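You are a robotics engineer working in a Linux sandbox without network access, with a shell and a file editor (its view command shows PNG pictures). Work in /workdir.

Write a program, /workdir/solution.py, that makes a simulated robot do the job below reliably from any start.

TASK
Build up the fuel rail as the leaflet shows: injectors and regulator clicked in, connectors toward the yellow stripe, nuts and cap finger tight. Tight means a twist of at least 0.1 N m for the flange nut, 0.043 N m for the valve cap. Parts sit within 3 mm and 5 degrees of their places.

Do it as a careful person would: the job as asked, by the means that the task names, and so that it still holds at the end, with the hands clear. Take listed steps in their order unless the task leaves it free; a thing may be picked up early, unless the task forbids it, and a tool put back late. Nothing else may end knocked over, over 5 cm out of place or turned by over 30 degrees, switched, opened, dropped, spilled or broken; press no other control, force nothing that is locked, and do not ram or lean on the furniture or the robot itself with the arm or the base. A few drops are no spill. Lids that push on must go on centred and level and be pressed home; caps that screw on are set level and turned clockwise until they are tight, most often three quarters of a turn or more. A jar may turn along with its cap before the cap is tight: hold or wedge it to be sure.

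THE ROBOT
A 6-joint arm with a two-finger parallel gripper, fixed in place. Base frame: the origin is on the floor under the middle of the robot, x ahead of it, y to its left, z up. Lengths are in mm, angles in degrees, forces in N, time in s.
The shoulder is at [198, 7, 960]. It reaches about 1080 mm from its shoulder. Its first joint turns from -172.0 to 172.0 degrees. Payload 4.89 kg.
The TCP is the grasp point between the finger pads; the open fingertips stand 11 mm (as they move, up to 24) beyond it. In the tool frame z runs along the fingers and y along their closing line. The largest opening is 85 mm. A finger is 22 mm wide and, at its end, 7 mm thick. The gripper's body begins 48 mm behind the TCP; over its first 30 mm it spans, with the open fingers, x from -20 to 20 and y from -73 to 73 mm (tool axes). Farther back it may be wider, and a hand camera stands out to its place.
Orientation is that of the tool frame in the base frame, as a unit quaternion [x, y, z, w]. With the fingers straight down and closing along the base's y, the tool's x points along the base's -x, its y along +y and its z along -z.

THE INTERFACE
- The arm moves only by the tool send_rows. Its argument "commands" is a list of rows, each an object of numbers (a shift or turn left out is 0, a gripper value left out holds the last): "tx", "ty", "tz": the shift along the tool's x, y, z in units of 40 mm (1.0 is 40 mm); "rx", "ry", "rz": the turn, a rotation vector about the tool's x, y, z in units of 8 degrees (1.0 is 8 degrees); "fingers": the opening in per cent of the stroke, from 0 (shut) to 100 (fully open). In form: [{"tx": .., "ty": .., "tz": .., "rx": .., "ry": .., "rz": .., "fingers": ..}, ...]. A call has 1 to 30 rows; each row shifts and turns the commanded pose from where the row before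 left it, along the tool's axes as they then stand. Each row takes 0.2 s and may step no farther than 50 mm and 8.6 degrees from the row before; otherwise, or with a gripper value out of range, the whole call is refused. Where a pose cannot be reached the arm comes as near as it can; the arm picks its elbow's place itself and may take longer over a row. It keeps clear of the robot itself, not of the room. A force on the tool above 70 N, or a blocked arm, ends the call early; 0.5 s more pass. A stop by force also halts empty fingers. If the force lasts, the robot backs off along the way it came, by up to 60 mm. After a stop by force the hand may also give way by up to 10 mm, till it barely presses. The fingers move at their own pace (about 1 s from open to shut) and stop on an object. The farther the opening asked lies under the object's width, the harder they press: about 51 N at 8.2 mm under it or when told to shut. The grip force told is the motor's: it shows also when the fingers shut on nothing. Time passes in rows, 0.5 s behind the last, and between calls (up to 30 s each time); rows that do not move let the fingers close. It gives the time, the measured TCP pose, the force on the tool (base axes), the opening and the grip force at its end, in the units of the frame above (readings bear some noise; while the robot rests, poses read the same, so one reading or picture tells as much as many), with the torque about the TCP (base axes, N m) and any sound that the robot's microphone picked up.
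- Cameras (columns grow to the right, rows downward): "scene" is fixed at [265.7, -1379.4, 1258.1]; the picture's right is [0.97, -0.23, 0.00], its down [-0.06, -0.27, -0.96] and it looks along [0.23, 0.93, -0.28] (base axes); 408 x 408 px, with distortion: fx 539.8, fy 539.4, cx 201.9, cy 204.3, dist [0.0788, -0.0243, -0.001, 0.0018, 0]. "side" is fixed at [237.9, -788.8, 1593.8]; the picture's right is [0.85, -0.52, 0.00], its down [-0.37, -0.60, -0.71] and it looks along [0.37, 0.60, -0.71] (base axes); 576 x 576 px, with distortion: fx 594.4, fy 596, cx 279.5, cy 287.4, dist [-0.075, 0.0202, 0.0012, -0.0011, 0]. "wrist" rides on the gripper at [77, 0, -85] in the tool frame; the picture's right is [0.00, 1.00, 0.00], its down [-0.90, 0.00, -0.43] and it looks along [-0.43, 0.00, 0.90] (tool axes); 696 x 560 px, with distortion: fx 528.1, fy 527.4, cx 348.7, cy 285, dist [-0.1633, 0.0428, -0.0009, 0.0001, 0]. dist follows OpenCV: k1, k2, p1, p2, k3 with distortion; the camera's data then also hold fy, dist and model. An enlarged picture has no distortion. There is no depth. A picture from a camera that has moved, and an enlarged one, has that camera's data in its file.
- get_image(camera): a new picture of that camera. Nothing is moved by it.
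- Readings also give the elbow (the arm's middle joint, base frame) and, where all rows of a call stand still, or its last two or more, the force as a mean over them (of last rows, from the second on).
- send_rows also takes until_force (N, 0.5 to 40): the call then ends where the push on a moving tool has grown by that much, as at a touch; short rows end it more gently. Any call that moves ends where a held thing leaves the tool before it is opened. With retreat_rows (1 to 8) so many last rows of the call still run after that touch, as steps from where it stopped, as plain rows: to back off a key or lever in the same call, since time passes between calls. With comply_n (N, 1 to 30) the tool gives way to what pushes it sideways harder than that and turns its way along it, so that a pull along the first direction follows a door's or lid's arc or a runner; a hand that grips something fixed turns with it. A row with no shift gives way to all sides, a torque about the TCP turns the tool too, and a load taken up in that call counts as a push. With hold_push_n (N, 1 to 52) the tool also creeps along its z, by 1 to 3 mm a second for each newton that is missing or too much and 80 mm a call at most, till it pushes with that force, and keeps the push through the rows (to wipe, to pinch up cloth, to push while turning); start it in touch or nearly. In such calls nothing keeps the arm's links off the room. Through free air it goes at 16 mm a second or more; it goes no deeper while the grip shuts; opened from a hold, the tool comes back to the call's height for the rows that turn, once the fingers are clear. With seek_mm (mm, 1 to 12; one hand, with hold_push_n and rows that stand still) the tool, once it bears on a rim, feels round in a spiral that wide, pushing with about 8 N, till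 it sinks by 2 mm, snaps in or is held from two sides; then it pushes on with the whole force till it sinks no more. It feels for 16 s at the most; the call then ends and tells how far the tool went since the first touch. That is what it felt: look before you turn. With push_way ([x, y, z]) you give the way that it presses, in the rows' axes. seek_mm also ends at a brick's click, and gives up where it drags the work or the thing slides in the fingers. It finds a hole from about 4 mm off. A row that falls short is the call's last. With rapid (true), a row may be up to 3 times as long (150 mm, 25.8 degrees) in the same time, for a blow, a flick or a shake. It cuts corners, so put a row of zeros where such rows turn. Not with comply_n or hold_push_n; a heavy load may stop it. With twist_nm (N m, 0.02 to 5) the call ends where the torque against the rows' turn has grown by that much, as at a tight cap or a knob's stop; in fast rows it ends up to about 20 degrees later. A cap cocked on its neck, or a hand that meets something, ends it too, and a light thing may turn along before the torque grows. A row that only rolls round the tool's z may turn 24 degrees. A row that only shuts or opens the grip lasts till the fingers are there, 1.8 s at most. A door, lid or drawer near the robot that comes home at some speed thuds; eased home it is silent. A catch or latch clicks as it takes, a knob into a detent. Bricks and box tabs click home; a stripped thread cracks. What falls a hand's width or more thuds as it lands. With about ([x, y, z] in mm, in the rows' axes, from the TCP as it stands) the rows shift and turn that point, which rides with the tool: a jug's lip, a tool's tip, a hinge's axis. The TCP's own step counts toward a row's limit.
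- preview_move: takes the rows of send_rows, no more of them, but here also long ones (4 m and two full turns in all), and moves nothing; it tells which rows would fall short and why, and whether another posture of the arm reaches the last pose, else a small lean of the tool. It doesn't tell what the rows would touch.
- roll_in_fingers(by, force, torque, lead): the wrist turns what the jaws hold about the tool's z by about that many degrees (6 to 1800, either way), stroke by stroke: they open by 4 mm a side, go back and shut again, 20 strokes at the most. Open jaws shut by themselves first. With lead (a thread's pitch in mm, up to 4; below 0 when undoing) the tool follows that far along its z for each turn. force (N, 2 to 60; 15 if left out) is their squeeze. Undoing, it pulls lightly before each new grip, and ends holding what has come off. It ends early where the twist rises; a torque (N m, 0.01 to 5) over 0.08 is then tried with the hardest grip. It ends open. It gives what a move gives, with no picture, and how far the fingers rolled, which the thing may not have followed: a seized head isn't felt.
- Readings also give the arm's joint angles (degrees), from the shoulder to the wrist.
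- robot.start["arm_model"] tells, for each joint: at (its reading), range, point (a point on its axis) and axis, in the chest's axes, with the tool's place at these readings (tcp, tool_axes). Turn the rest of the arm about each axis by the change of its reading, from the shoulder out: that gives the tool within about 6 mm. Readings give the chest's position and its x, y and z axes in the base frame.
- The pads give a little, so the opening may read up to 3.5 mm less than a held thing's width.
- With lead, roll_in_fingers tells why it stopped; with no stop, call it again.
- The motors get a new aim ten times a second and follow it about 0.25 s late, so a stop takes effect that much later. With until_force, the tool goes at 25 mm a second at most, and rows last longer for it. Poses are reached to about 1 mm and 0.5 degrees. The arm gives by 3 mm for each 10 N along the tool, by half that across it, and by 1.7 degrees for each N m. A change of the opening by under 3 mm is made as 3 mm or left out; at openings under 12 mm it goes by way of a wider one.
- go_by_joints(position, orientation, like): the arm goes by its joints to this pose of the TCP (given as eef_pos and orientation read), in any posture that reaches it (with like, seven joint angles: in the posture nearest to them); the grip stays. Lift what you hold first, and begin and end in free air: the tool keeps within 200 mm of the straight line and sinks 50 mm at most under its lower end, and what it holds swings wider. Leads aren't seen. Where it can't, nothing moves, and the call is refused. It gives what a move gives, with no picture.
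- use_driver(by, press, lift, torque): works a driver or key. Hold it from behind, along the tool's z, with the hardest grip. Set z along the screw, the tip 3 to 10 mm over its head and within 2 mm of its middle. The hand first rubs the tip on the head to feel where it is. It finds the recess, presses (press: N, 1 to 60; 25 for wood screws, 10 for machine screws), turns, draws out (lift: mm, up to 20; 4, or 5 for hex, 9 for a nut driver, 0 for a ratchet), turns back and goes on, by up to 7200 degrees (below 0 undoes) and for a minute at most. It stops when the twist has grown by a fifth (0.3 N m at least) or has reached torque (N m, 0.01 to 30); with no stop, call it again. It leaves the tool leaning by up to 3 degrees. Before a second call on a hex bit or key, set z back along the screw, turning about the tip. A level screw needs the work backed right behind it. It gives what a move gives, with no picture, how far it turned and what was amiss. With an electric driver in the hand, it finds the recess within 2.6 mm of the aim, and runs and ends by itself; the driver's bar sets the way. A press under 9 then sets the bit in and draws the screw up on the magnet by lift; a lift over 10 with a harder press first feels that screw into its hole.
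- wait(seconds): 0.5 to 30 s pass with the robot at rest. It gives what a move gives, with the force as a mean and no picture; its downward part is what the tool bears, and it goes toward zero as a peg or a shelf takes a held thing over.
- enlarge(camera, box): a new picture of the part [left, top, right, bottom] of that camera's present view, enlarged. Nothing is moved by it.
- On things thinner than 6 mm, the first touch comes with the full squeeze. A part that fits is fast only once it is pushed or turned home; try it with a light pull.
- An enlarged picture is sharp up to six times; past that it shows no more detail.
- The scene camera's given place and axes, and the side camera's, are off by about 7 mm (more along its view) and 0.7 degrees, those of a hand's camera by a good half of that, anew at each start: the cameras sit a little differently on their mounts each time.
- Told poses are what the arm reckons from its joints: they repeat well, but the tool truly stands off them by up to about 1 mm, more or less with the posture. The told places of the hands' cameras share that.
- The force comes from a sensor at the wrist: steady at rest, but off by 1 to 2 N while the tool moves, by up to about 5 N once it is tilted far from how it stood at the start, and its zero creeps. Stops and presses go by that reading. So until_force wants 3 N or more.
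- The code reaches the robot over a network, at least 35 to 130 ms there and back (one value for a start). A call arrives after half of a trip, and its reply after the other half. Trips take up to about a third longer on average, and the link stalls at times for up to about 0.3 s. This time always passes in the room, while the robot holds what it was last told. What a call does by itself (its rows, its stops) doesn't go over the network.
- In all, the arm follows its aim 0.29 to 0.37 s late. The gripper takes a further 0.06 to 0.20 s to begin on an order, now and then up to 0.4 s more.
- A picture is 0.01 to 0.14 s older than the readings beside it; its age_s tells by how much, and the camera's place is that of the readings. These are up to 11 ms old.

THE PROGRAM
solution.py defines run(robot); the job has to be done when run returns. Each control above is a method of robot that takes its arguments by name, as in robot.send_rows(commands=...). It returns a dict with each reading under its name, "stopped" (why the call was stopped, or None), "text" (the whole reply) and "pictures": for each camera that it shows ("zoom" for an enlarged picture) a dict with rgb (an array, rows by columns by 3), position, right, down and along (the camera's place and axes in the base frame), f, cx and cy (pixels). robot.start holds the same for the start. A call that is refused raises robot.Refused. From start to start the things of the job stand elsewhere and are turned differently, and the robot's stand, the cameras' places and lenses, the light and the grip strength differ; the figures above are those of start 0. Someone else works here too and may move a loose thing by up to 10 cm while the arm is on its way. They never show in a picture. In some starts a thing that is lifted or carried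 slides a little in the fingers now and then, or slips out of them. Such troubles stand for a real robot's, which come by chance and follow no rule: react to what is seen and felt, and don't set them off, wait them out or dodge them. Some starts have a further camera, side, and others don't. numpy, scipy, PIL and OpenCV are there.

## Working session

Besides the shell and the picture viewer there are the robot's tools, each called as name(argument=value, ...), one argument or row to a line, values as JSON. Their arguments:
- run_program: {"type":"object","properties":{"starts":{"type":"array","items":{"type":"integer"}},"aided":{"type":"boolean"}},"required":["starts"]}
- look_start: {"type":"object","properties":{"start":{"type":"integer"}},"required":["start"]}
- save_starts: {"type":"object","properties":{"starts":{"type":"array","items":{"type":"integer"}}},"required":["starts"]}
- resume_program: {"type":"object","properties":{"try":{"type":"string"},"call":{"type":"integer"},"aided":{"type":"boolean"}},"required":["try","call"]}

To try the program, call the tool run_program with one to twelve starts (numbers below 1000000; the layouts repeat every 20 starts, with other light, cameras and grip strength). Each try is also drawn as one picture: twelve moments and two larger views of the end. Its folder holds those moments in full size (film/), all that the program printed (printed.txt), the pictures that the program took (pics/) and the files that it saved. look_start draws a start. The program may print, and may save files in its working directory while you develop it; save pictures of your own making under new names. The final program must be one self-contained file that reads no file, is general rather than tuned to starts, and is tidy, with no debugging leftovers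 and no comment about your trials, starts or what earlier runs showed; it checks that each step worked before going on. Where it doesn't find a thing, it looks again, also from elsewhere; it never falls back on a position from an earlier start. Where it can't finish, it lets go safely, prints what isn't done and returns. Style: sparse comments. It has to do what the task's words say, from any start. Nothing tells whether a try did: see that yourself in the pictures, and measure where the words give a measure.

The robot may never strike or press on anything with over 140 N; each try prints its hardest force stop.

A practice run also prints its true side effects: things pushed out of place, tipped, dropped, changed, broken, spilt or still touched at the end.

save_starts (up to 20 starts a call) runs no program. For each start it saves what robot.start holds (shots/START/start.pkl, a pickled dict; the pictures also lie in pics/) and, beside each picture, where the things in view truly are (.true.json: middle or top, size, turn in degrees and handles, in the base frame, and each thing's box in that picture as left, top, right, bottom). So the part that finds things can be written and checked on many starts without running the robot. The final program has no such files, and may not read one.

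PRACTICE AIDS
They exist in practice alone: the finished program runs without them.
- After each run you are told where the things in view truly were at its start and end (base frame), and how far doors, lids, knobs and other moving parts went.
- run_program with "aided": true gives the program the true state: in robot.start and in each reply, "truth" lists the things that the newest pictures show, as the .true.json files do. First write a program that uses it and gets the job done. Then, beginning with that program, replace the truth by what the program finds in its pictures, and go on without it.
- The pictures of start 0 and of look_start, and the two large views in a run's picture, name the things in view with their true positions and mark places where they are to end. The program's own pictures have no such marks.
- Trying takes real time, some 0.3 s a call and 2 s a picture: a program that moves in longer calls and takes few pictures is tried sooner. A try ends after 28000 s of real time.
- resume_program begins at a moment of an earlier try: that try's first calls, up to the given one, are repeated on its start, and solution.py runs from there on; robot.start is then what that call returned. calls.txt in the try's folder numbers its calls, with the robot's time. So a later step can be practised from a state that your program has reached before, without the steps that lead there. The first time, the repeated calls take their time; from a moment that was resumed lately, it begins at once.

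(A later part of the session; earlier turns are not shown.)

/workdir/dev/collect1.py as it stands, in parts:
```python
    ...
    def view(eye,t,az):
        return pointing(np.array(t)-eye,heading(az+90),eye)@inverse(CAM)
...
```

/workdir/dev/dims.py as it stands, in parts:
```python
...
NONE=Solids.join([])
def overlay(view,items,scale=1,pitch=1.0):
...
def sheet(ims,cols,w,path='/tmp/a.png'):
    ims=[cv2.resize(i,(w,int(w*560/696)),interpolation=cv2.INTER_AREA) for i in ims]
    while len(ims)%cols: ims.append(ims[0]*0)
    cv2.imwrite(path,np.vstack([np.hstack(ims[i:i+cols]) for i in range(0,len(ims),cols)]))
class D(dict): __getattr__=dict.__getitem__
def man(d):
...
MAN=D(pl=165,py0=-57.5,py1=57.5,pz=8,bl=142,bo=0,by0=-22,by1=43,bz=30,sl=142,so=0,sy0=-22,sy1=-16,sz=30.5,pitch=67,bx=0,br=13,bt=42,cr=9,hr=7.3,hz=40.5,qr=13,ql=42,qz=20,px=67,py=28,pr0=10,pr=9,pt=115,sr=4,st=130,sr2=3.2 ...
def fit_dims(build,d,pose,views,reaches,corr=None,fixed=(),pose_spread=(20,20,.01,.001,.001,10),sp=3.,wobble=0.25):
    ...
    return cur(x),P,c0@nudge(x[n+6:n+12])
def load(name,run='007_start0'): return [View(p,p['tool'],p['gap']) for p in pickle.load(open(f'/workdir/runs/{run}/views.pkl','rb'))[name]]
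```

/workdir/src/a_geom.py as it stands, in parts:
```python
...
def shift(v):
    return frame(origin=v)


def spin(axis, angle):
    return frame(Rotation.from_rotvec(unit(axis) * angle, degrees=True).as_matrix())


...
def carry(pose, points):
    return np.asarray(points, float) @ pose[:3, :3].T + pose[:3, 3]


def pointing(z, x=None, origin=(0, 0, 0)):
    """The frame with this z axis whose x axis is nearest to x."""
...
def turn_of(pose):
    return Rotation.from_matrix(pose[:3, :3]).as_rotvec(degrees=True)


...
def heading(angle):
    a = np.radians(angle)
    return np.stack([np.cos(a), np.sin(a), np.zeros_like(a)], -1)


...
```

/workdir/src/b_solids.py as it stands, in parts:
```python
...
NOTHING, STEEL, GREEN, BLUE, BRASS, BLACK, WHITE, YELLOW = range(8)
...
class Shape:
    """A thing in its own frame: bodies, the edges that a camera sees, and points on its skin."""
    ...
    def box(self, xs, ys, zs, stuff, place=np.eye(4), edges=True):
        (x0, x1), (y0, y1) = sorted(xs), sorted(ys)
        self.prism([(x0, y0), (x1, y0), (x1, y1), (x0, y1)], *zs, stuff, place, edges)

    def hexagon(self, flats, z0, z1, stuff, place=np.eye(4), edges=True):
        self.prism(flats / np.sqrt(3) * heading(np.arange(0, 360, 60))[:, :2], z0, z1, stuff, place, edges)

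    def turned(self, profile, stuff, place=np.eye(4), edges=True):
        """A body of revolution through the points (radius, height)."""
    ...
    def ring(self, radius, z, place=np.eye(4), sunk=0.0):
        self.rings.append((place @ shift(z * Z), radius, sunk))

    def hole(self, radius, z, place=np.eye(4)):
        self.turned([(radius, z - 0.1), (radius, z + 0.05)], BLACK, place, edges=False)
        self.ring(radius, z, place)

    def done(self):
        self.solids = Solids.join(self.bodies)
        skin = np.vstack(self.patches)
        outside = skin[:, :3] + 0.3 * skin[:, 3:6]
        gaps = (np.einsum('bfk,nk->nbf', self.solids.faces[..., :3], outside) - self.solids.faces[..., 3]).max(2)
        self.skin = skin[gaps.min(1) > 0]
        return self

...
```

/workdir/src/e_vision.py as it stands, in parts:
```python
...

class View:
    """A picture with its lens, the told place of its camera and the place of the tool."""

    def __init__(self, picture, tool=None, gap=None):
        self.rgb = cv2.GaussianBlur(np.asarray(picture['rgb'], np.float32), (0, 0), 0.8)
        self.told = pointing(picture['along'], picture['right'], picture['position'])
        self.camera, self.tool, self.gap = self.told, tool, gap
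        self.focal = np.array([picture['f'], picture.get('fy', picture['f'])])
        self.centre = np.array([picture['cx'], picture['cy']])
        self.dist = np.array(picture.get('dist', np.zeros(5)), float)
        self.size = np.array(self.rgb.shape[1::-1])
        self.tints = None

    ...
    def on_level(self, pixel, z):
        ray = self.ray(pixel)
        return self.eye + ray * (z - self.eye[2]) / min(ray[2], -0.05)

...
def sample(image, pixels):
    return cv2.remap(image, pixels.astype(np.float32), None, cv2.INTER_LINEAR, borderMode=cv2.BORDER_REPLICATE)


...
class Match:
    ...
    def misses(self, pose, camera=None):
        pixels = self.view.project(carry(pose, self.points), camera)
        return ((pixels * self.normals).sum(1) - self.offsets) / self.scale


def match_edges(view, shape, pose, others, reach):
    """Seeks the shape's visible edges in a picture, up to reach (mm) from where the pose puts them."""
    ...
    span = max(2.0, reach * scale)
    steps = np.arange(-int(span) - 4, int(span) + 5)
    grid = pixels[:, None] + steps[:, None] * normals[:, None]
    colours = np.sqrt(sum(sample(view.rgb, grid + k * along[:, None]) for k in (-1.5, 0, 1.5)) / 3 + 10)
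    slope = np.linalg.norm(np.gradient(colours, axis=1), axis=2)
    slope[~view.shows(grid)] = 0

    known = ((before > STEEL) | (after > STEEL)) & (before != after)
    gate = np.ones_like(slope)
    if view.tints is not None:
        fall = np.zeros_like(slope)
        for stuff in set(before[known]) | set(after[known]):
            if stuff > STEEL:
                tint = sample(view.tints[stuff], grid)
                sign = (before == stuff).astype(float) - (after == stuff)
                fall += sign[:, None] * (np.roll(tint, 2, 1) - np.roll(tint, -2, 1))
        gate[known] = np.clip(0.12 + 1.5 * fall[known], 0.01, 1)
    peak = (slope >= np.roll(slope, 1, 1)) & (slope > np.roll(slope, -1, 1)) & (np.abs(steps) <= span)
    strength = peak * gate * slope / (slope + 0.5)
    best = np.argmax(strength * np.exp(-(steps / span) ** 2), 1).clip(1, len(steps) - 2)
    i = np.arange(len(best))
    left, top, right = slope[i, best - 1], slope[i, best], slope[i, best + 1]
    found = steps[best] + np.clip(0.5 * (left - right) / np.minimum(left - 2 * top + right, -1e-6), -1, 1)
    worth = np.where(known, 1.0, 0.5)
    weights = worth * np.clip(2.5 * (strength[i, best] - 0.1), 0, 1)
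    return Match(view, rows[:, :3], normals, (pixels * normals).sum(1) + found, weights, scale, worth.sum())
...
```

View /tmp/a.png

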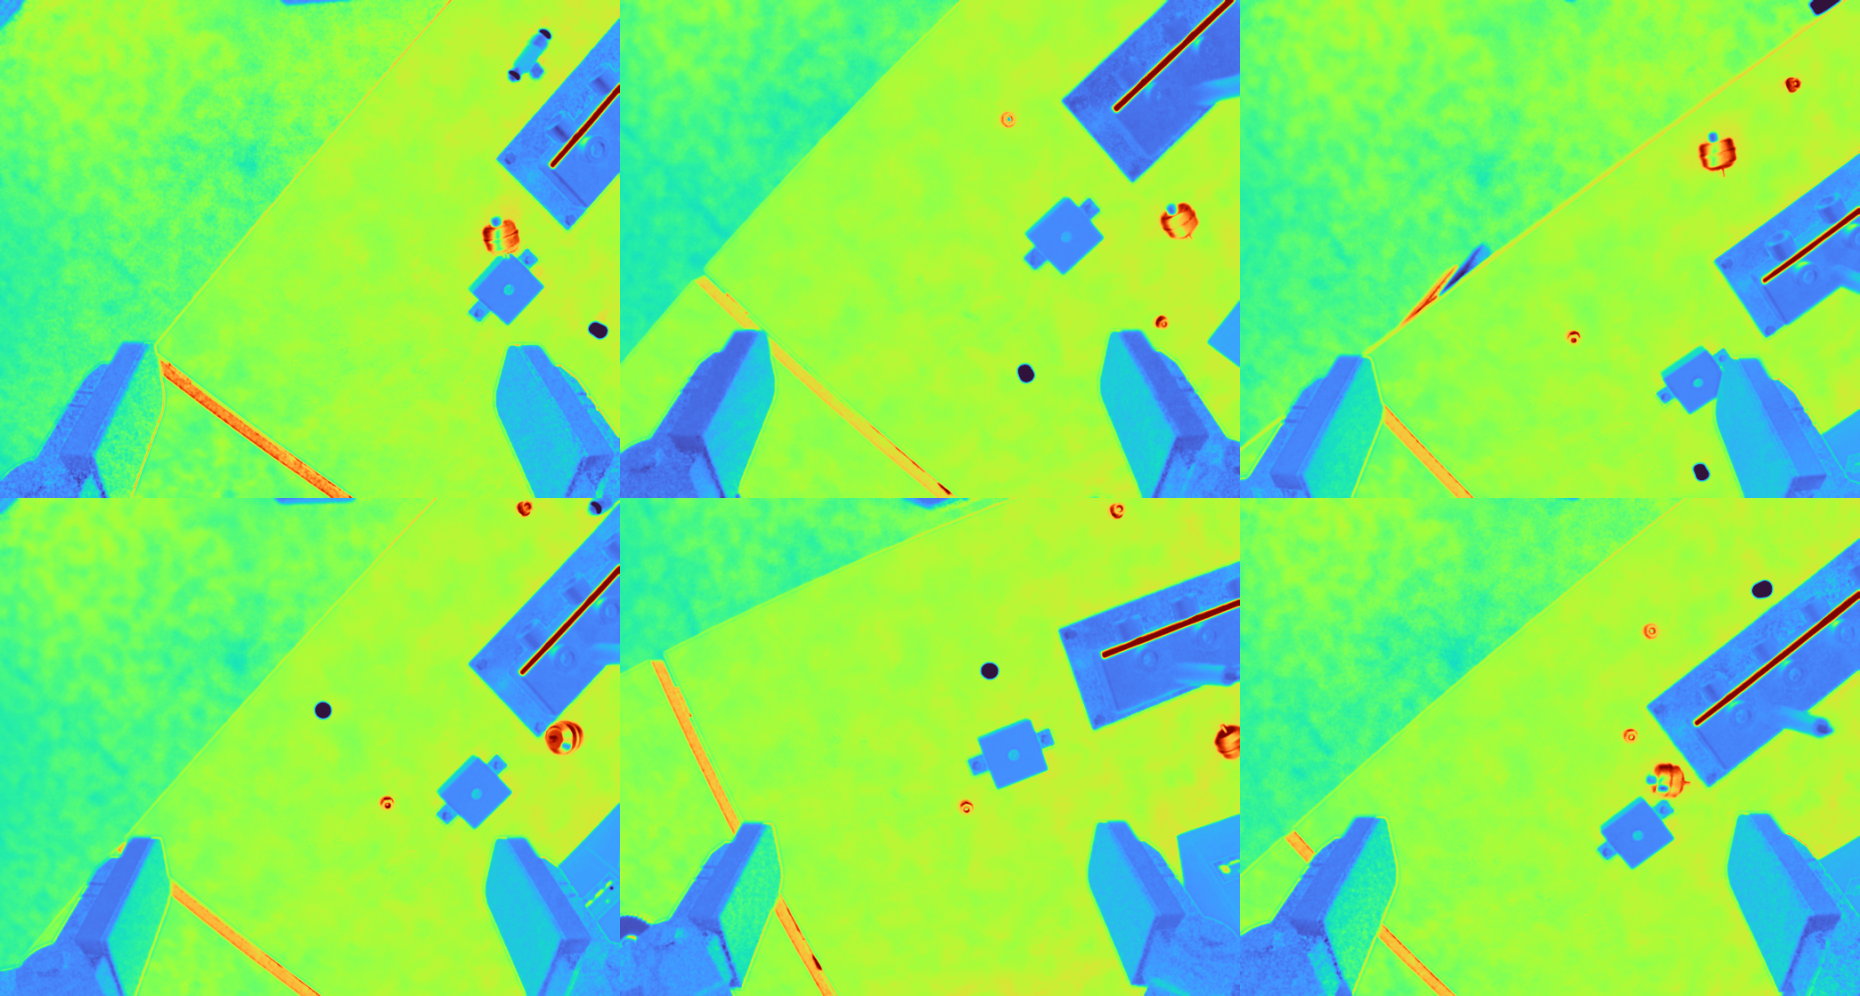

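```bash
cd /workdir; python3 - <<'EOF'
s=open('src/e_vision.py').read()
s=s.replace('''class View:
    """A picture with its lens, the told place of its camera and the place of the tool."""

    def __init__(self, picture, tool=None, gap=None):''','''def ramp(value, low, high):
    return np.clip((value - low) / (high - low), 0, 1)


def shades(rgb):
    """Brightness, warmth and greenness; the last two hardly depend on the light's strength."""
    red, green, blue = np.moveaxis(np.log(np.asarray(rgb, np.float32) + 8), -1, 0)
    return np.stack([(red + green + blue) / 3, (red + green) / 2 - blue, green - red])


def bench_shade(rgb):
    """The shade of the bench top: that of most of the bright, warm pixels."""
    light, warmth, _ = shade = shades(cv2.blur(rgb, (3, 3)))
    return np.median(shade[:, (warmth > 0.3) & (light >= np.percentile(light[warmth > 0.3], 60))], axis=1)


def tints_of(rgb, bench):
    """For each stuff, how much each pixel looks like it."""
    light, warmth, greenness = shades(rgb) - bench[:, None, None]
    green = ramp(greenness, 0.25, 0.6) * ramp(warmth + greenness / 2, -0.6, -0.3)
    blue = ramp(-warmth, 0.65, 1.0) * (1 - green)
    grey = ramp(-warmth, 0.08, 0.33) * (1 - green) * (1 - blue)
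    brass = ramp(warmth, 0.06, 0.28) * (1 - green)
    wood = (1 - green) * (1 - blue) * (1 - grey) * (1 - brass)
    tints = {NOTHING: wood, STEEL: grey, GREEN: green, BLUE: blue, BRASS: brass, BLACK: -light / 0.9,
             WHITE: (light - 2 * np.maximum(warmth, -0.5) / 3) / 0.5, YELLOW: ramp(warmth, 0.2, 0.7) * (1 - green)}
    return {stuff: tint.astype(np.float32) for stuff, tint in tints.items()}


class View:
    """A picture with its lens, the told place of its camera and the place of the tool."""

    def __init__(self, picture, bench, tool=None, gap=None):''')
s=s.replace("self.tints = None","self.tints = tints_of(self.rgb, bench)")
a=s.index("    gate = np.ones_like(slope)"); b=s.index("    peak = (slope")
s=s[:a]+'''    fall, apart = np.zeros_like(slope), int(np.clip(0.5 * scale, 2, 4))
    for stuff in (set(before) | set(after)) - {NOTHING}:
        tint = sample(view.tints[stuff], grid)
        sign = ((before == stuff).astype(float) - (after == stuff)) * np.where(known & (stuff == STEEL), 0, 1)
        fall += sign[:, None] * (np.roll(tint, apart, 1) - np.roll(tint, -apart, 1))
    gate = np.clip(np.where(known, 0.12, np.where(before == after, 1, 0.6))[:, None] + 1.5 * fall, 0.01, 1)
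'''+s[b:]
open('src/e_vision.py','w').write(s)
s=open('dev/dims.py').read()
s=s[:s.index("def load(")]+'''def load(name,run='007_start0'):
    A=pickle.load(open(f'/workdir/runs/{run}/views.pkl','rb')); bench=bench_shade(A['man'][0]['rgb'])
    return [View(p,bench,p['tool'],p['gap']) for p in A[name]]
'''
open('dev/dims.py','w').write(s)
EOF
cat > /tmp/t.py <<'EOF'
exec(open('/workdir/dev/dims.py').read())
V=load('man'); P=shift([610.5,-165,740])@spin(Z,-90)
MAN.update(pl=175,py0=-60,py1=60,pitch=70,px=70,bl=150,sl=150,bz=38,sz=38.4,bt=52,hz=50.5,qz=23,pt=128,st=146,br=14,pr=10,pr0=10.5)
def man0(d):
    s=man(d); s.rings=[]; s.cones=[]; return s
d,P,c=fit_dims(man0,MAN,P,V,[10,6,4,3,2,1.5,1,.7],fixed=[k for k in MAN if k not in 'pl py0 py1 pz sl so sy0 sy1 sz'.split()],sp=5,wobble=.1)
pickle.dump((dict(d),P,c),open('/tmp/man.pkl','wb'))
sheet([overlay(V[i],[(man(d),P)],pitch=2) for i in [0,5,10,11,12,15]],3,620)
EOF
time python3 /tmp/t.py
```

```text
10 3990 med 0.226 inl 0.6401812659962755
6 2728 med 0.232 inl 0.6410553290117258
4 2792 med 0.207 inl 0.6777422802515779
3 2746 med 0.198 inl 0.7174295036541274
2 2763 med 0.181 inl 0.7486479760683636
1.5 2747 med 0.176 inl 0.7501526556567518
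1 2767 med 0.166 inl 0.752861148713825
0.7 2771 med 0.158 inl 0.751196765378433
{'pl': 175.15, 'py0': -61.76, 'py1': 62.34, 'pz': 6.85, 'bl': 150.0, 'bo': 0.0, 'by0': -22.0, 'by1': 43.0, 'bz': 38.0, 'sl': 150.15, 'so': 0.46, 'sy0': -22.63, 'sy1': -16.0, 'sz': 36.0, 'pitch': 70.0, 'bx': 0.0, 'br': 14.0, 'bt': 52.0, 'cr': 9.0, 'hr': 7.3, 'hz': 50.5, 'qr': 13.0, 'ql': 42.0, 'qz': 23.0, 'px': 70.0, 'py': 28.0, 'pr0': 10.5, 'pr': 10.0, 'pt': 128.0, 'sr': 4.0, 'st': 146.0, 'sr2': 3.2}
corr [-5.16 -2.06  4.27  0.11  0.09 -0.36] wob [0.02 0.02 0.01]
pose [ 609.88 -171.    740.  ] [ -0.    -0.   -90.03]
real	0m9.741s
user	0m12.586s
sys	0m0.613s
```

View /tmp/a.png

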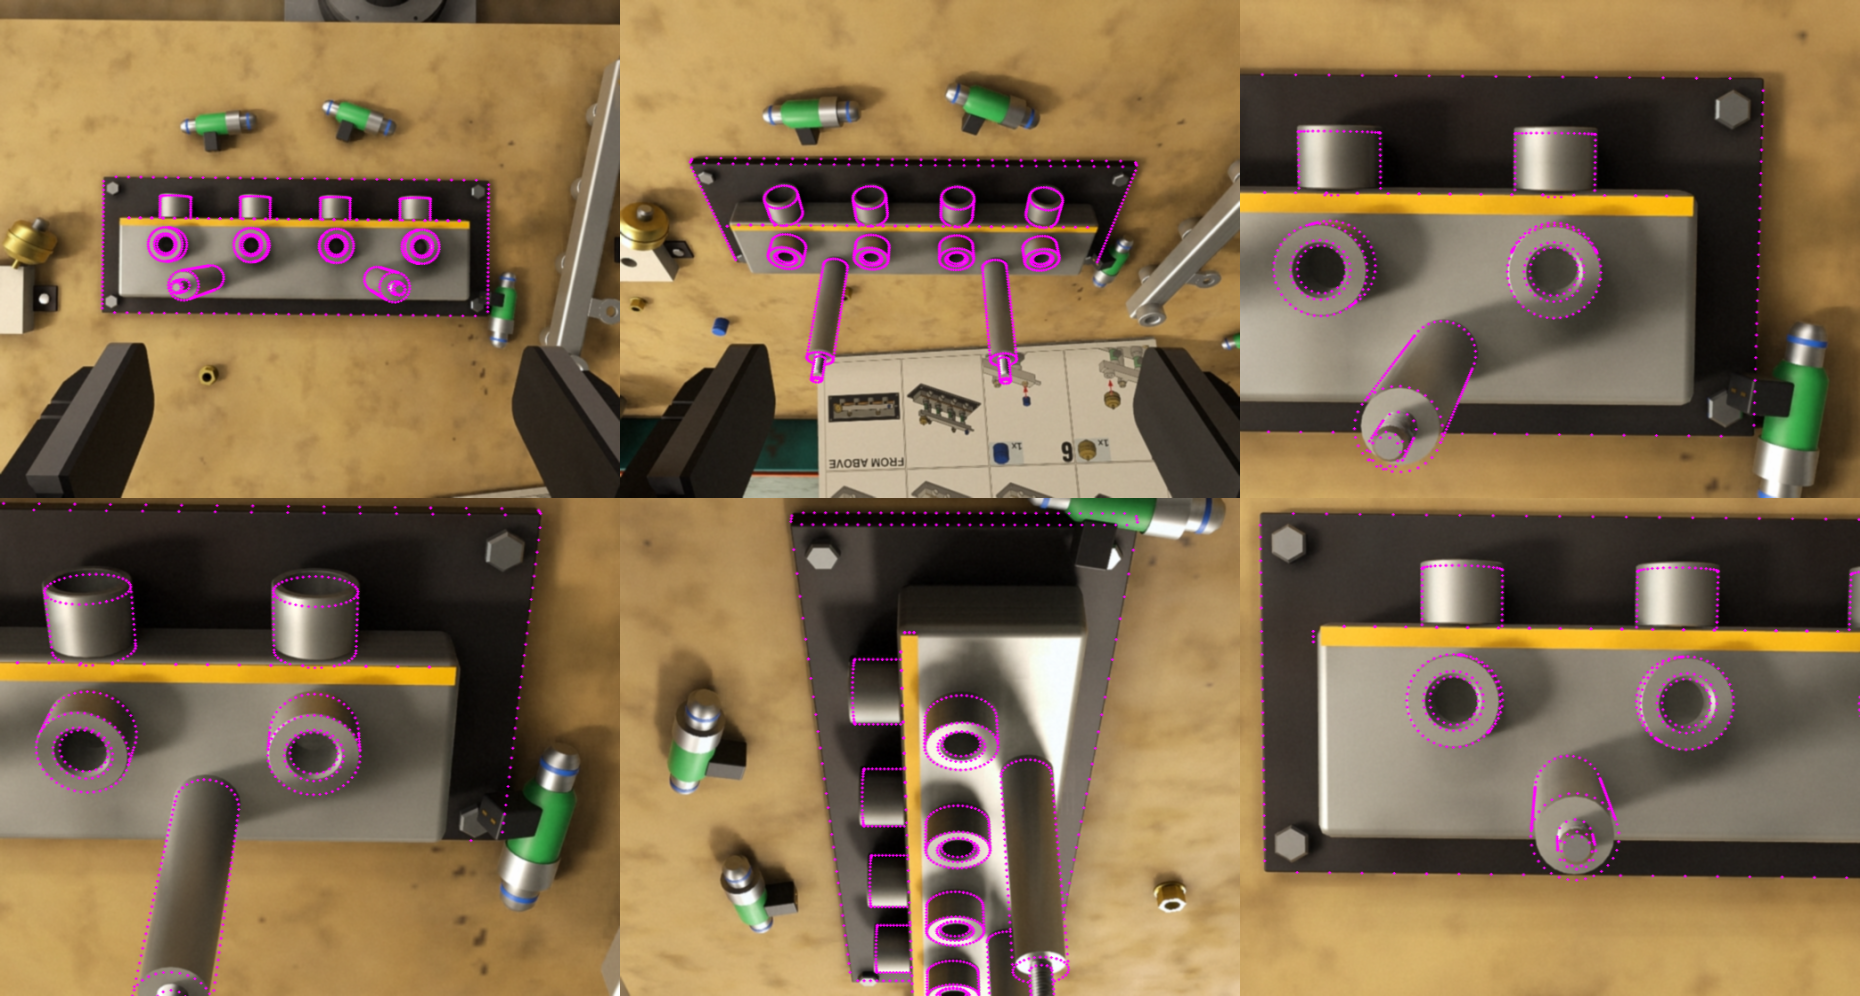

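```bash
cd /workdir; cat >> dev/dims.py <<'EOF'
def rail(d):
    s=Shape()
    s.box((d.x0,d.x1),(-d.w,d.w),(d.z0,d.z1),STEEL)
    for k in (-1.5,-.5,.5,1.5): s.turned([(d.cr,0),(d.cr,d.z0)],STEEL,shift([70*k,0,0]))
    for k in (-1,1):
        at=shift([70*k,d.ey,0]); s.turned([(d.er,d.e0),(d.er,d.e1)],STEEL,at); s.ring(d.eh,d.e1,at)
        s.box((70*k-d.tw,70*k+d.tw),(d.w,d.ey-7),(d.e0,d.e1),STEEL)
    at=shift([d.px,0,0]); s.turned([(d.pr,d.z1),(d.pr,d.pz)],STEEL,at); s.ring(d.pc,d.pz,at); s.ring(d.ph,d.phz,at,2)
    at=shift([d.vx,0,0]); s.hexagon(d.vf,d.z1,d.vz,BRASS,at@spin(Z,0)); s.turned([(d.vr,d.vz),(d.vr,d.vt-1),(d.vr2,d.vt)],BRASS,at)
    s.turned([(d.nr,-d.x0),(d.nr,d.nl)],STEEL,shift([0,0,d.nz])@spin(Y,-90))
    return s.done()
RAIL=D(x0=-145,x1=145,w=9,z0=13,z1=33,cr=10,ey=28,er=11,e0=30,e1=33,eh=4.6,tw=8,px=131,pr=12,pz=43,pc=8,ph=6.3,phz=41.5,vx=-125,vf=12,vz=38,vr=3.8,vt=46,vr2=3,nr=4,nl=165,nz=23)
def blk(d,four=True):
    s=Shape(); s.box((-d.a,d.a),(-d.b,d.b),(0,d.h),WHITE)
    for x,y in (product((-1,1),(-1,1)) if four else [(0,0)]): s.hole(d.r,d.h,shift([x*d.p,y*d.p,0]))
    s.box((-d.l,d.l),(-d.w,d.w),(0,d.t),BLACK)
    return s.done()
def inj(d):
    s=Shape()
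    s.turned([(d.r0,0),(d.r1,d.z1),(d.r1,d.o0)],STEEL); s.turned([(d.ro,d.o0),(d.ro,d.o1)],BLUE); s.turned([(d.r1,d.o1),(d.r1,d.c0)],STEEL)
    s.turned([(d.rc,d.c0),(d.rc,d.c1)],STEEL); s.turned([(d.rg,d.c1),(d.rg,d.g1),(d.rg2,d.g2)],GREEN)
    s.turned([(d.r2,d.g2),(d.r2,d.o2)],STEEL); s.turned([(d.ro2,d.o2),(d.ro2,d.o3)],BLUE); s.turned([(d.r2,d.o3),(d.r2,d.z2),(d.r3,d.L)],STEEL)
    s.box((d.k0,d.k1),(-d.kw,d.kw),(d.kz0,d.kz1),BLACK)
    return s.done()
INJ=D(r0=4.8,r1=7,z1=3,o0=4.5,o1=7,ro=7.2,c0=12.5,c1=25,rc=10.5,rg=9.6,g1=49.5,g2=54,rg2=7.5,r2=6.7,o2=61,o3=63.2,ro2=6.9,z2=65,r3=4.8,L=68,k0=7,k1=23.5,kw=6.5,kz0=34,kz1=46)
def reg(d):
    s=Shape()
    s.turned([(d.r0,0),(d.r1,d.z1),(d.r1,d.z2)],STEEL)
    s.turned([(d.r2,d.z2),(d.rb,d.z3),(d.rb,d.z4)],BRASS); s.turned([(d.rr,d.z4),(d.rr,d.z5)],BRASS); s.turned([(d.rb,d.z5),(d.rb,d.z6),(d.r7,d.z7)],BRASS); s.turned([(d.rn,d.z7),(d.rn,d.L)],BRASS)
    return s.done()
REG=D(r0=4,r1=6,z1=2,z2=10,r2=14,rb=17.3,z3=13,z4=21,z5=23.5,rr=18.5,z6=33,r7=11,z7=40,rn=2.2,L=50)
def nut(d):
    s=Shape(); s.turned([(d.r,0),(d.r,d.f)],BRASS); s.hexagon(d.af,d.f,d.h,BRASS); s.hole(d.hr,d.h); return s.done()
NUT=D(r=9,f=1.6,af=13,h=10,hr=4.3)
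def cap(d):
    s=Shape(); s.turned([(d.r,0),(d.r,d.h1),(d.r2,d.h)],BLUE); return s.done()
CAP=D(r=8,h1=15,r2=7,h=16)
EOF
cat > /tmp/t.py <<'EOF'
exec(open('/workdir/dev/dims.py').read())
V=load('man'); d,P,c=pickle.load(open('/tmp/man.pkl','rb')); d=D(d); d.update(sz=38.3,ql=44,pr=9,pr0=9,pt=127,st=145,pz=8)
d,P,c=fit_dims(man,d,P,V,[3,2,1.5,1,.7,.5,.5],fixed=['bl','bo','by1','pitch','bx'],sp=3,pose_spread=(5,5,1,.3,.3,2),corr=None) if 0 else (d,P,c)
for v in V: v.told=v.told@c
d,P,c2=fit_dims(man,d,P,V,[3,2,1.5,1,.7,.5,.5],fixed=['bl','bo','by1','pitch','bx'],sp=3,pose_spread=(5,5,.01,.3,.3,2),wobble=.4)
c=c@c2; print(c[:3,3],turn_of(c))
pickle.dump((dict(d),P,c),open('/tmp/man2.pkl','wb'))
ims=[overlay(V[i],[(man(d),P)],pitch=2) for i in [11,12,15]]
V=load('rail'); P=shift([582,102,740])@spin(Z,-11)@shift([10,-13.5,0])
d,P,_=fit_dims(rail,RAIL,P,V,[4,3,2,1.5,1,.7,.5],corr=c,fixed=['ey'])
ims+=[overlay(V[i],[(rail(d),P)],pitch=1.5) for i in range(6)]
sheet(ims,3,620)
EOF
time python3 /tmp/t.py
```

```text
3 17529 med 0.205 inl 0.6935155967602347
2 17419 med 0.157 inl 0.7645840134595414
1.5 17408 med 0.142 inl 0.7827842436736359
1 17413 med 0.131 inl 0.7907611205999402
0.7 17436 med 0.123 inl 0.7950772122358584
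0.5 17463 med 0.12 inl 0.7929934456799581
0.5 17455 med 0.118 inl 0.7895642215486482
{'pl': 174.61, 'py0': -61.71, 'py1': 61.75, 'pz': 7.53, 'bl': 150.0, 'bo': 0.0, 'by0': -21.24, 'by1': 43.0, 'bz': 35.87, 'sl': 148.24, 'so': 0.02, 'sy0': -22.74, 'sy1': -16.46, 'sz': 36.31, 'pitch': 70.0, 'bx': 0.0, 'br': 13.77, 'bt': 51.81, 'cr': 8.39, 'hr': 7.17, 'hz': 50.56, 'qr': 13.56, 'ql': 43.86, 'qz': 21.89, 'px': 70.0, 'py': 28.02, 'pr0': 10.97, 'pr': 9.01, 'pt': 124.91, 'sr': 3.94, 'st': 144.26, 'sr2': 3.28}
corr [ 0.94  0.15  0.95 -0.   -0.1  -0.1 ] wob [0.16 0.21 0.25]
pose [ 610.26 -170.79  740.  ] [ -0.04  -0.11 -89.97]
[-4.22 -1.92  5.22] [ 0.1  -0.02 -0.46]
4 2555 med 0.354 inl 0.4358698463640072
3 2630 med 0.29 inl 0.5086667582723851
2 2671 med 0.242 inl 0.5745016811658737
1.5 2693 med 0.217 inl 0.609560286790739
1 2692 med 0.172 inl 0.6775541870313627
0.7 2690 med 0.149 inl 0.7096022816447678
0.5 2688 med 0.145 inl 0.7062655626454346
{'x0': -144.73, 'x1': 144.47, 'w': 9.38, 'z0': 13.23, 'z1': 33.76, 'cr': 11.29, 'ey': 28.0, 'er': 10.94, 'e0': 29.37, 'e1': 33.98, 'eh': 4.54, 'tw': 7.97, 'px': 129.93, 'pr': 13.04, 'pz': 42.99, 'pc': 7.42, 'ph': 6.14, 'phz': 41.91, 'vx': -125.08, 'vf': 12.28, 'vz': 38.03, 'vr': 3.7, 'vt': 44.91, 'vr2': 3.12, 'nr': 4.02, 'nl': 165.03, 'nz': 23.43}
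corr [-0. -0.  0.  0. -0.  0.] wob [0.08 0.09 0.09]
pose [589.23  86.16 740.  ] [ -0.    -0.   -11.34]
real	0m46.181s
user	0m49.805s
sys	0m0.710s
```

View /tmp/a.png

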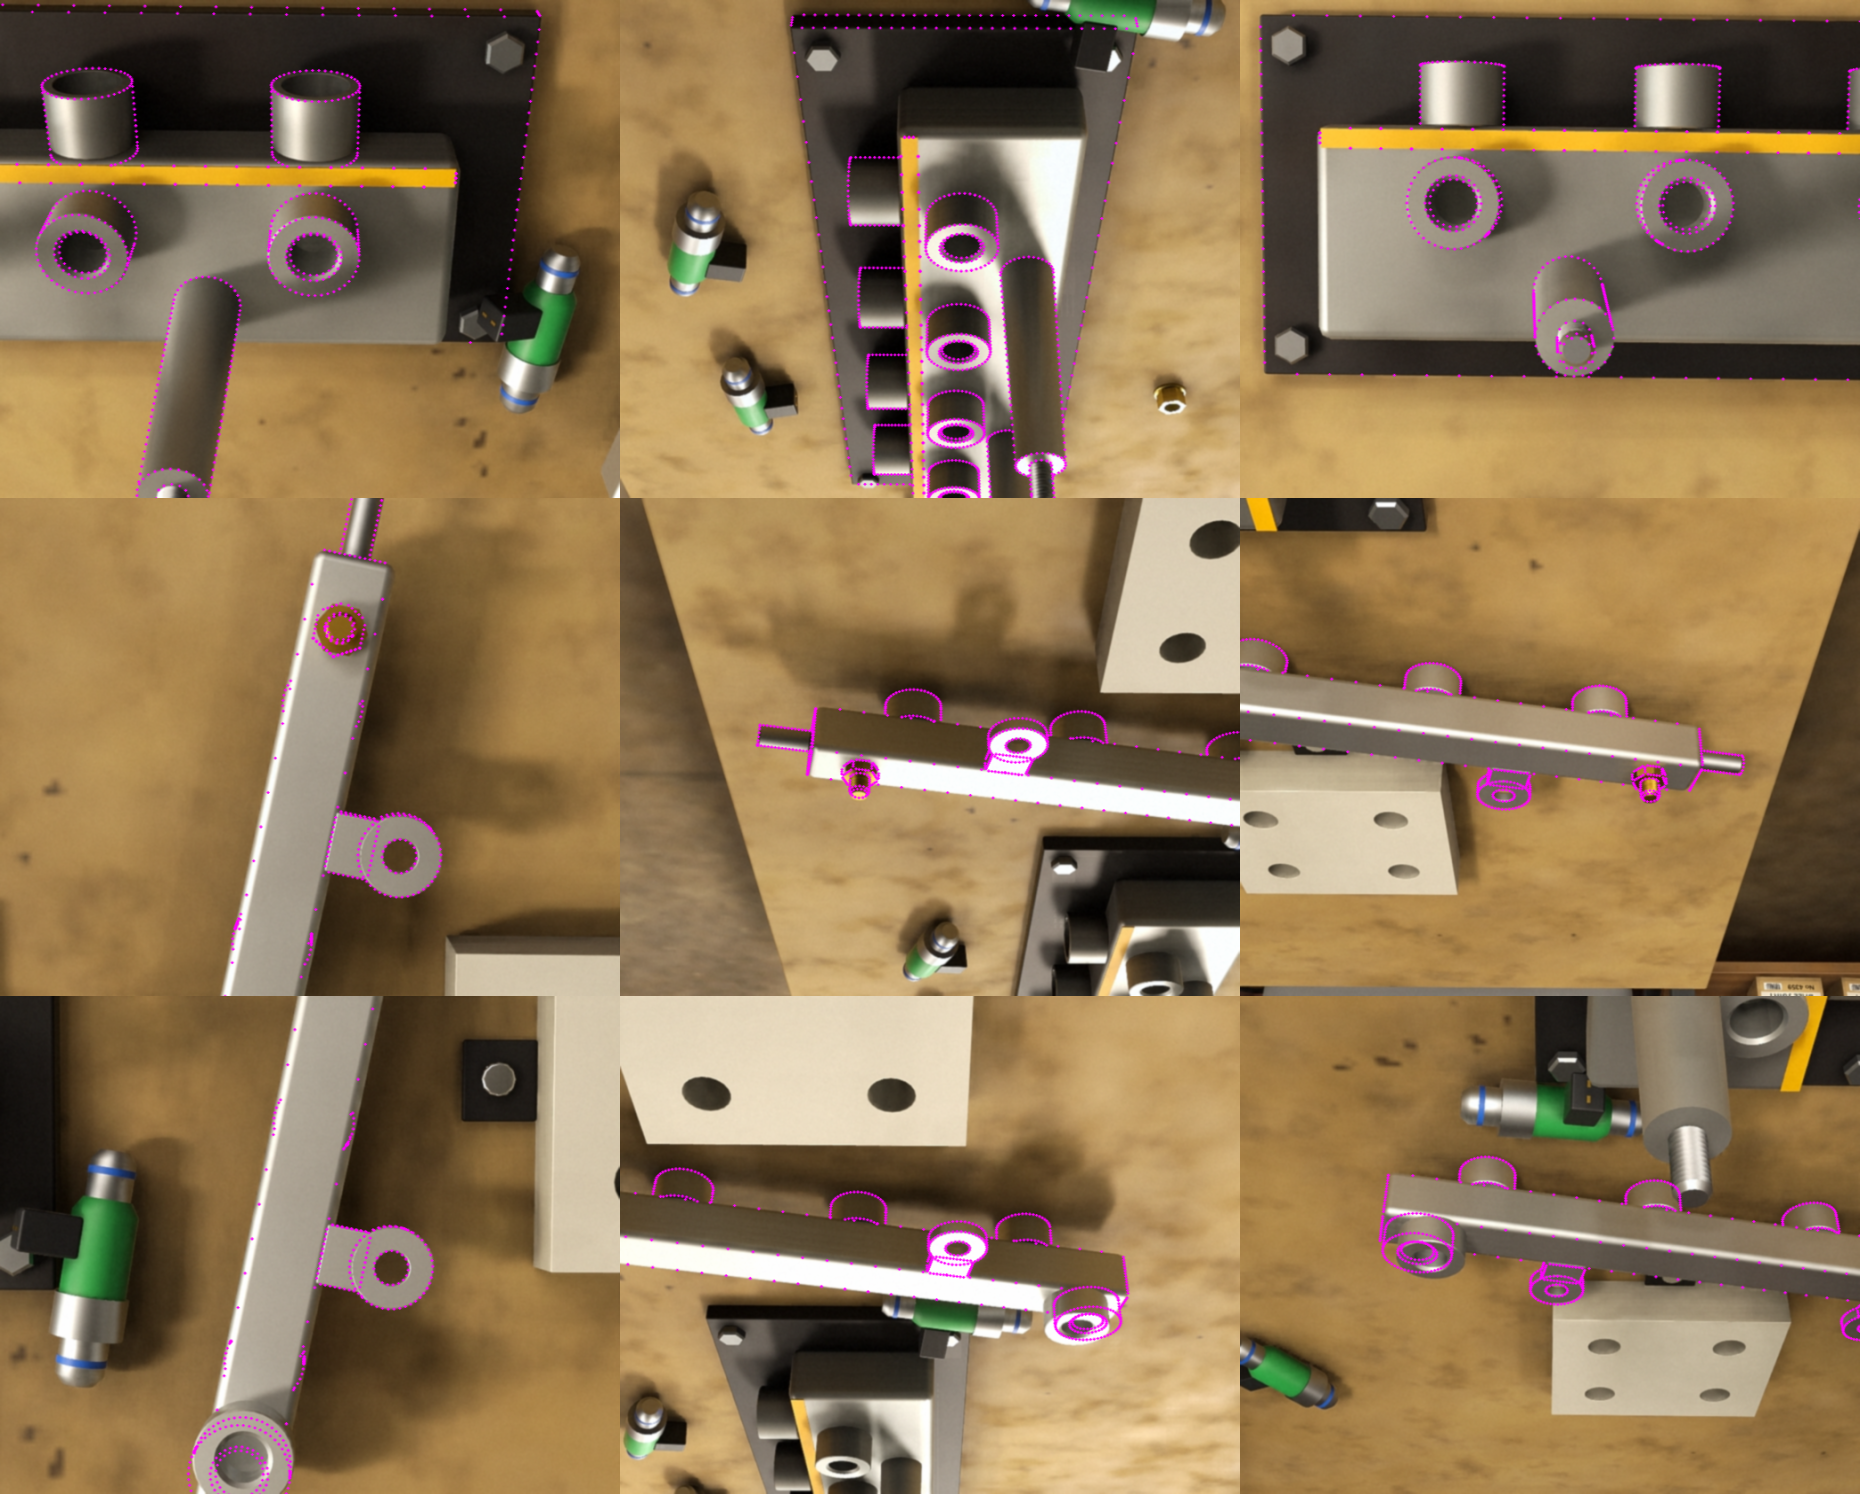

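```bash
cd /workdir; cat > /tmp/t.py <<'EOF'
exec(open('/workdir/dev/dims.py').read())
import builtins
pr=print
def print(*a):
    if not isinstance(a[0],(int,float)) or a[0]==.4: pr(*a)
_,_,c=pickle.load(open('/tmp/man2.pkl','rb'))
V=load('rail'); P=shift([589.2,86.2,740])@spin(Z,-11.34); RAIL.update(pz=46,phz=45,px=130,pr=13,pc=7.5,cr=11.4,w=9.6,z1=34,e1=34,vt=45)
d,P,_=fit_dims(rail,RAIL,P,V,[1.5,1,.7,.5,.4],corr=c,fixed=['ey'])
ims=[overlay(V[i],[(rail(d),P)],pitch=1.5) for i in (4,)]
V=load('blk4'); P=shift([600,215,740])@spin(Z,-90)
b=lambda d:blk(d,True)
B=D(a=49,b=53,h=22,r=7.6,p=27,l=72,w=11,t=3)
best=min(((np.abs(np.concatenate([match_edges(v,b(B),shift([x,y,0])@P,NONE,8).misses(shift([x,y,0])@P) for v in V[:1]])).mean(),x,y) for x in range(-20,30,5) for y in range(-30,20,5)))
v=V[0]; v.camera=v.told@c; m=(v.tints[WHITE]>.6)&(v.tints[STEEL]>.5); n,l,st,ce=cv2.connectedComponentsWithStats(m.astype(np.uint8)); k=1+st[1:,4].argmax(); p=v.on_level(ce[k],762); P=shift([p[0],p[1],740])@spin(Z,-90); pr(p)
d,P,_=fit_dims(b,B,P,V,[8,6,4,2,1,.7,.4],corr=c,sp=5)
ims+=[overlay(V[i],[(b(d),P)],pitch=1.5) for i in (0,1)]
V=load('blk1'); b=lambda d:blk(d,False)
v=V[0]; v.camera=v.told@c; m=(v.tints[WHITE]>.6)&(v.tints[STEEL]>.5); n,l,st,ce=cv2.connectedComponentsWithStats(m.astype(np.uint8)); k=1+st[1:,4].argmax(); p=v.on_level(ce[k],758); P=shift([p[0],p[1],740])@spin(Z,-90); pr(p)
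d,P,_=fit_dims(b,D(a=30,b=30,h=18,r=7,p=0,l=51,w=11,t=3),P,V,[8,6,4,2,1,.7,.4],corr=c,sp=5)
ims+=[overlay(V[i],[(b(d),P)],pitch=1.5) for i in (2,)]
free=(5,5,5,20,20,20)
V=load('inj'); a=heading(-106+20); a=heading(-86); P=pointing(a+[0,0,-.035],X-0.19*Z,np.array([500,-239,750])-34*a)
for v in V: v.camera=v.told@c
v=V[0]; m=v.tints[GREEN]>.5; p=v.on_level(np.argwhere(m).mean(0)[::-1],750); P[:3,3]=p-39*P[:3,2]
d,P,_=fit_dims(inj,INJ,P,V,[4,3,2,1,.7,.5,.4],corr=c,pose_spread=free,fixed=['L','k0'],sp=1); pr(carry(P,[6.5,0,34]),P)
ims+=[overlay(V[i],[(inj(d),P)],pitch=1) for i in (0,1,2)]
V=load('reg'); a=heading(-29); P=pointing(a+[0,0,.05],X,np.array([610,-404,759])-25*a)
d,P,_=fit_dims(reg,REG,P,V,[4,3,2,1,.7,.5,.4],corr=c,pose_spread=free,fixed=['L'],sp=2); pr(carry(P,[0,0,25]))
ims+=[overlay(V[i],[(reg(d),P)],pitch=1) for i in (0,2,3)]
V=load('nut'); P=shift([752,-479,740])@spin(Z,52)
d,P,_=fit_dims(nut,NUT,P,V,[2,1,.7,.5,.4],corr=c,fixed=['h'],sp=1,pose_spread=(3,3,1,.01,.01,20))
ims+=[overlay(V[i],[(nut(d),P)],pitch=1) for i in (1,)]
V=load('cap'); P=shift([792,-400,740])
d,P,_=fit_dims(cap,CAP,P,V,[2,1,.7,.5,.4],corr=c,fixed=['h'],sp=1,pose_spread=(3,3,1,.01,.01,.1))
ims+=[overlay(V[i],[(cap(d),P)],pitch=1) for i in (1,)]
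sheet(ims,4,470)
EOF
time python3 /tmp/t.py | grep -v ^corr
```

```text
0.4 2703 med 0.137 inl 0.6891965654529206
{'x0': -144.68, 'x1': 144.51, 'w': 9.41, 'z0': 13.24, 'z1': 33.76, 'cr': 11.31, 'ey': 28.0, 'er': 10.96, 'e0': 29.36, 'e1': 33.97, 'eh': 4.56, 'tw': 7.97, 'px': 130.32, 'pr': 12.91, 'pz': 46.46, 'pc': 7.43, 'ph': 6.4, 'phz': 44.26, 'vx': -125.06, 'vf': 12.27, 'vz': 38.03, 'vr': 3.75, 'vt': 44.43, 'vr2': 3.31, 'nr': 4.0, 'nl': 165.02, 'nz': 23.48}
pose [589.21  86.14 740.  ] [ -0.    -0.   -11.38]
[609.66 194.46 762.  ]
0.4 882 med 0.045 inl 0.8533609513303709
{'a': 50.01, 'b': 54.99, 'h': 21.97, 'r': 5.15, 'p': 27.65, 'l': 71.86, 'w': 11.92, 't': 2.49}
pose [610.48 194.38 740.  ] [  0.    -0.   -89.95]
[ 659.64 -440.77  758.  ]
0.4 1290 med 0.029 inl 0.9609122486480135
{'a': 29.99, 'b': 29.98, 'h': 17.48, 'r': 6.97, 'p': 0.0, 'l': 51.9, 'w': 11.92, 't': 2.1}
pose [ 660.37 -440.4   740.  ] [ -0.    -0.   -89.95]
0.4 2173 med 0.025 inl 0.9840313059869591
{'r0': 5.14, 'r1': 7.09, 'z1': 2.51, 'o0': 5.18, 'o1': 7.35, 'ro': 7.15, 'c0': 13.24, 'c1': 25.37, 'rc': 10.48, 'rg': 9.48, 'g1': 49.57, 'g2': 53.44, 'rg2': 6.55, 'r2': 6.51, 'o2': 60.32, 'o3': 62.41, 'ro2': 6.78, 'z2': 64.56, 'r3': 4.01, 'L': 68.0, 'k0': 7.0, 'k1': 23.87, 'kw': 6.7, 'kz0': 35.34, 'kz1': 46.54}
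pose [ 496.59 -207.24  750.8 ] [91.65  9.65 -1.55]
[ 505.98 -240.49  748.73] [[   0.99    0.12    0.09  496.59]
 [   0.09   -0.03   -1.   -207.24]
 [  -0.12    0.99   -0.04  750.8 ]
 [   0.      0.      0.      1.  ]]
0.4 1734 med 0.044 inl 0.9031825516419753
{'r0': 3.98, 'r1': 5.99, 'z1': 2.02, 'z2': 10.0, 'r2': 15.88, 'rb': 17.75, 'z3': 12.47, 'z4': 21.37, 'z5': 24.6, 'rr': 17.67, 'z6': 34.02, 'r7': 11.92, 'z7': 40.02, 'rn': 2.51, 'L': 50.0}
pose [ 587.92 -392.8   757.77] [72.64 51.78 40.92]
[ 609.79 -404.84  759.19]
0.4 479 med 0.068 inl 0.8308174894824051
{'r': 8.82, 'f': 1.6, 'af': 13.5, 'h': 10.0, 'hr': 4.29}
pose [ 751.28 -478.7   740.94] [-0.    0.   52.71]
0.4 331 med 0.064 inl 0.9829958066753641
{'r': 7.81, 'h1': 14.92, 'r2': 6.85, 'h': 16.0}
pose [ 792.12 -400.13  740.48] [-0. -0. -0.]
real	0m19.192s
user	0m23.205s
sys	0m0.253s
```

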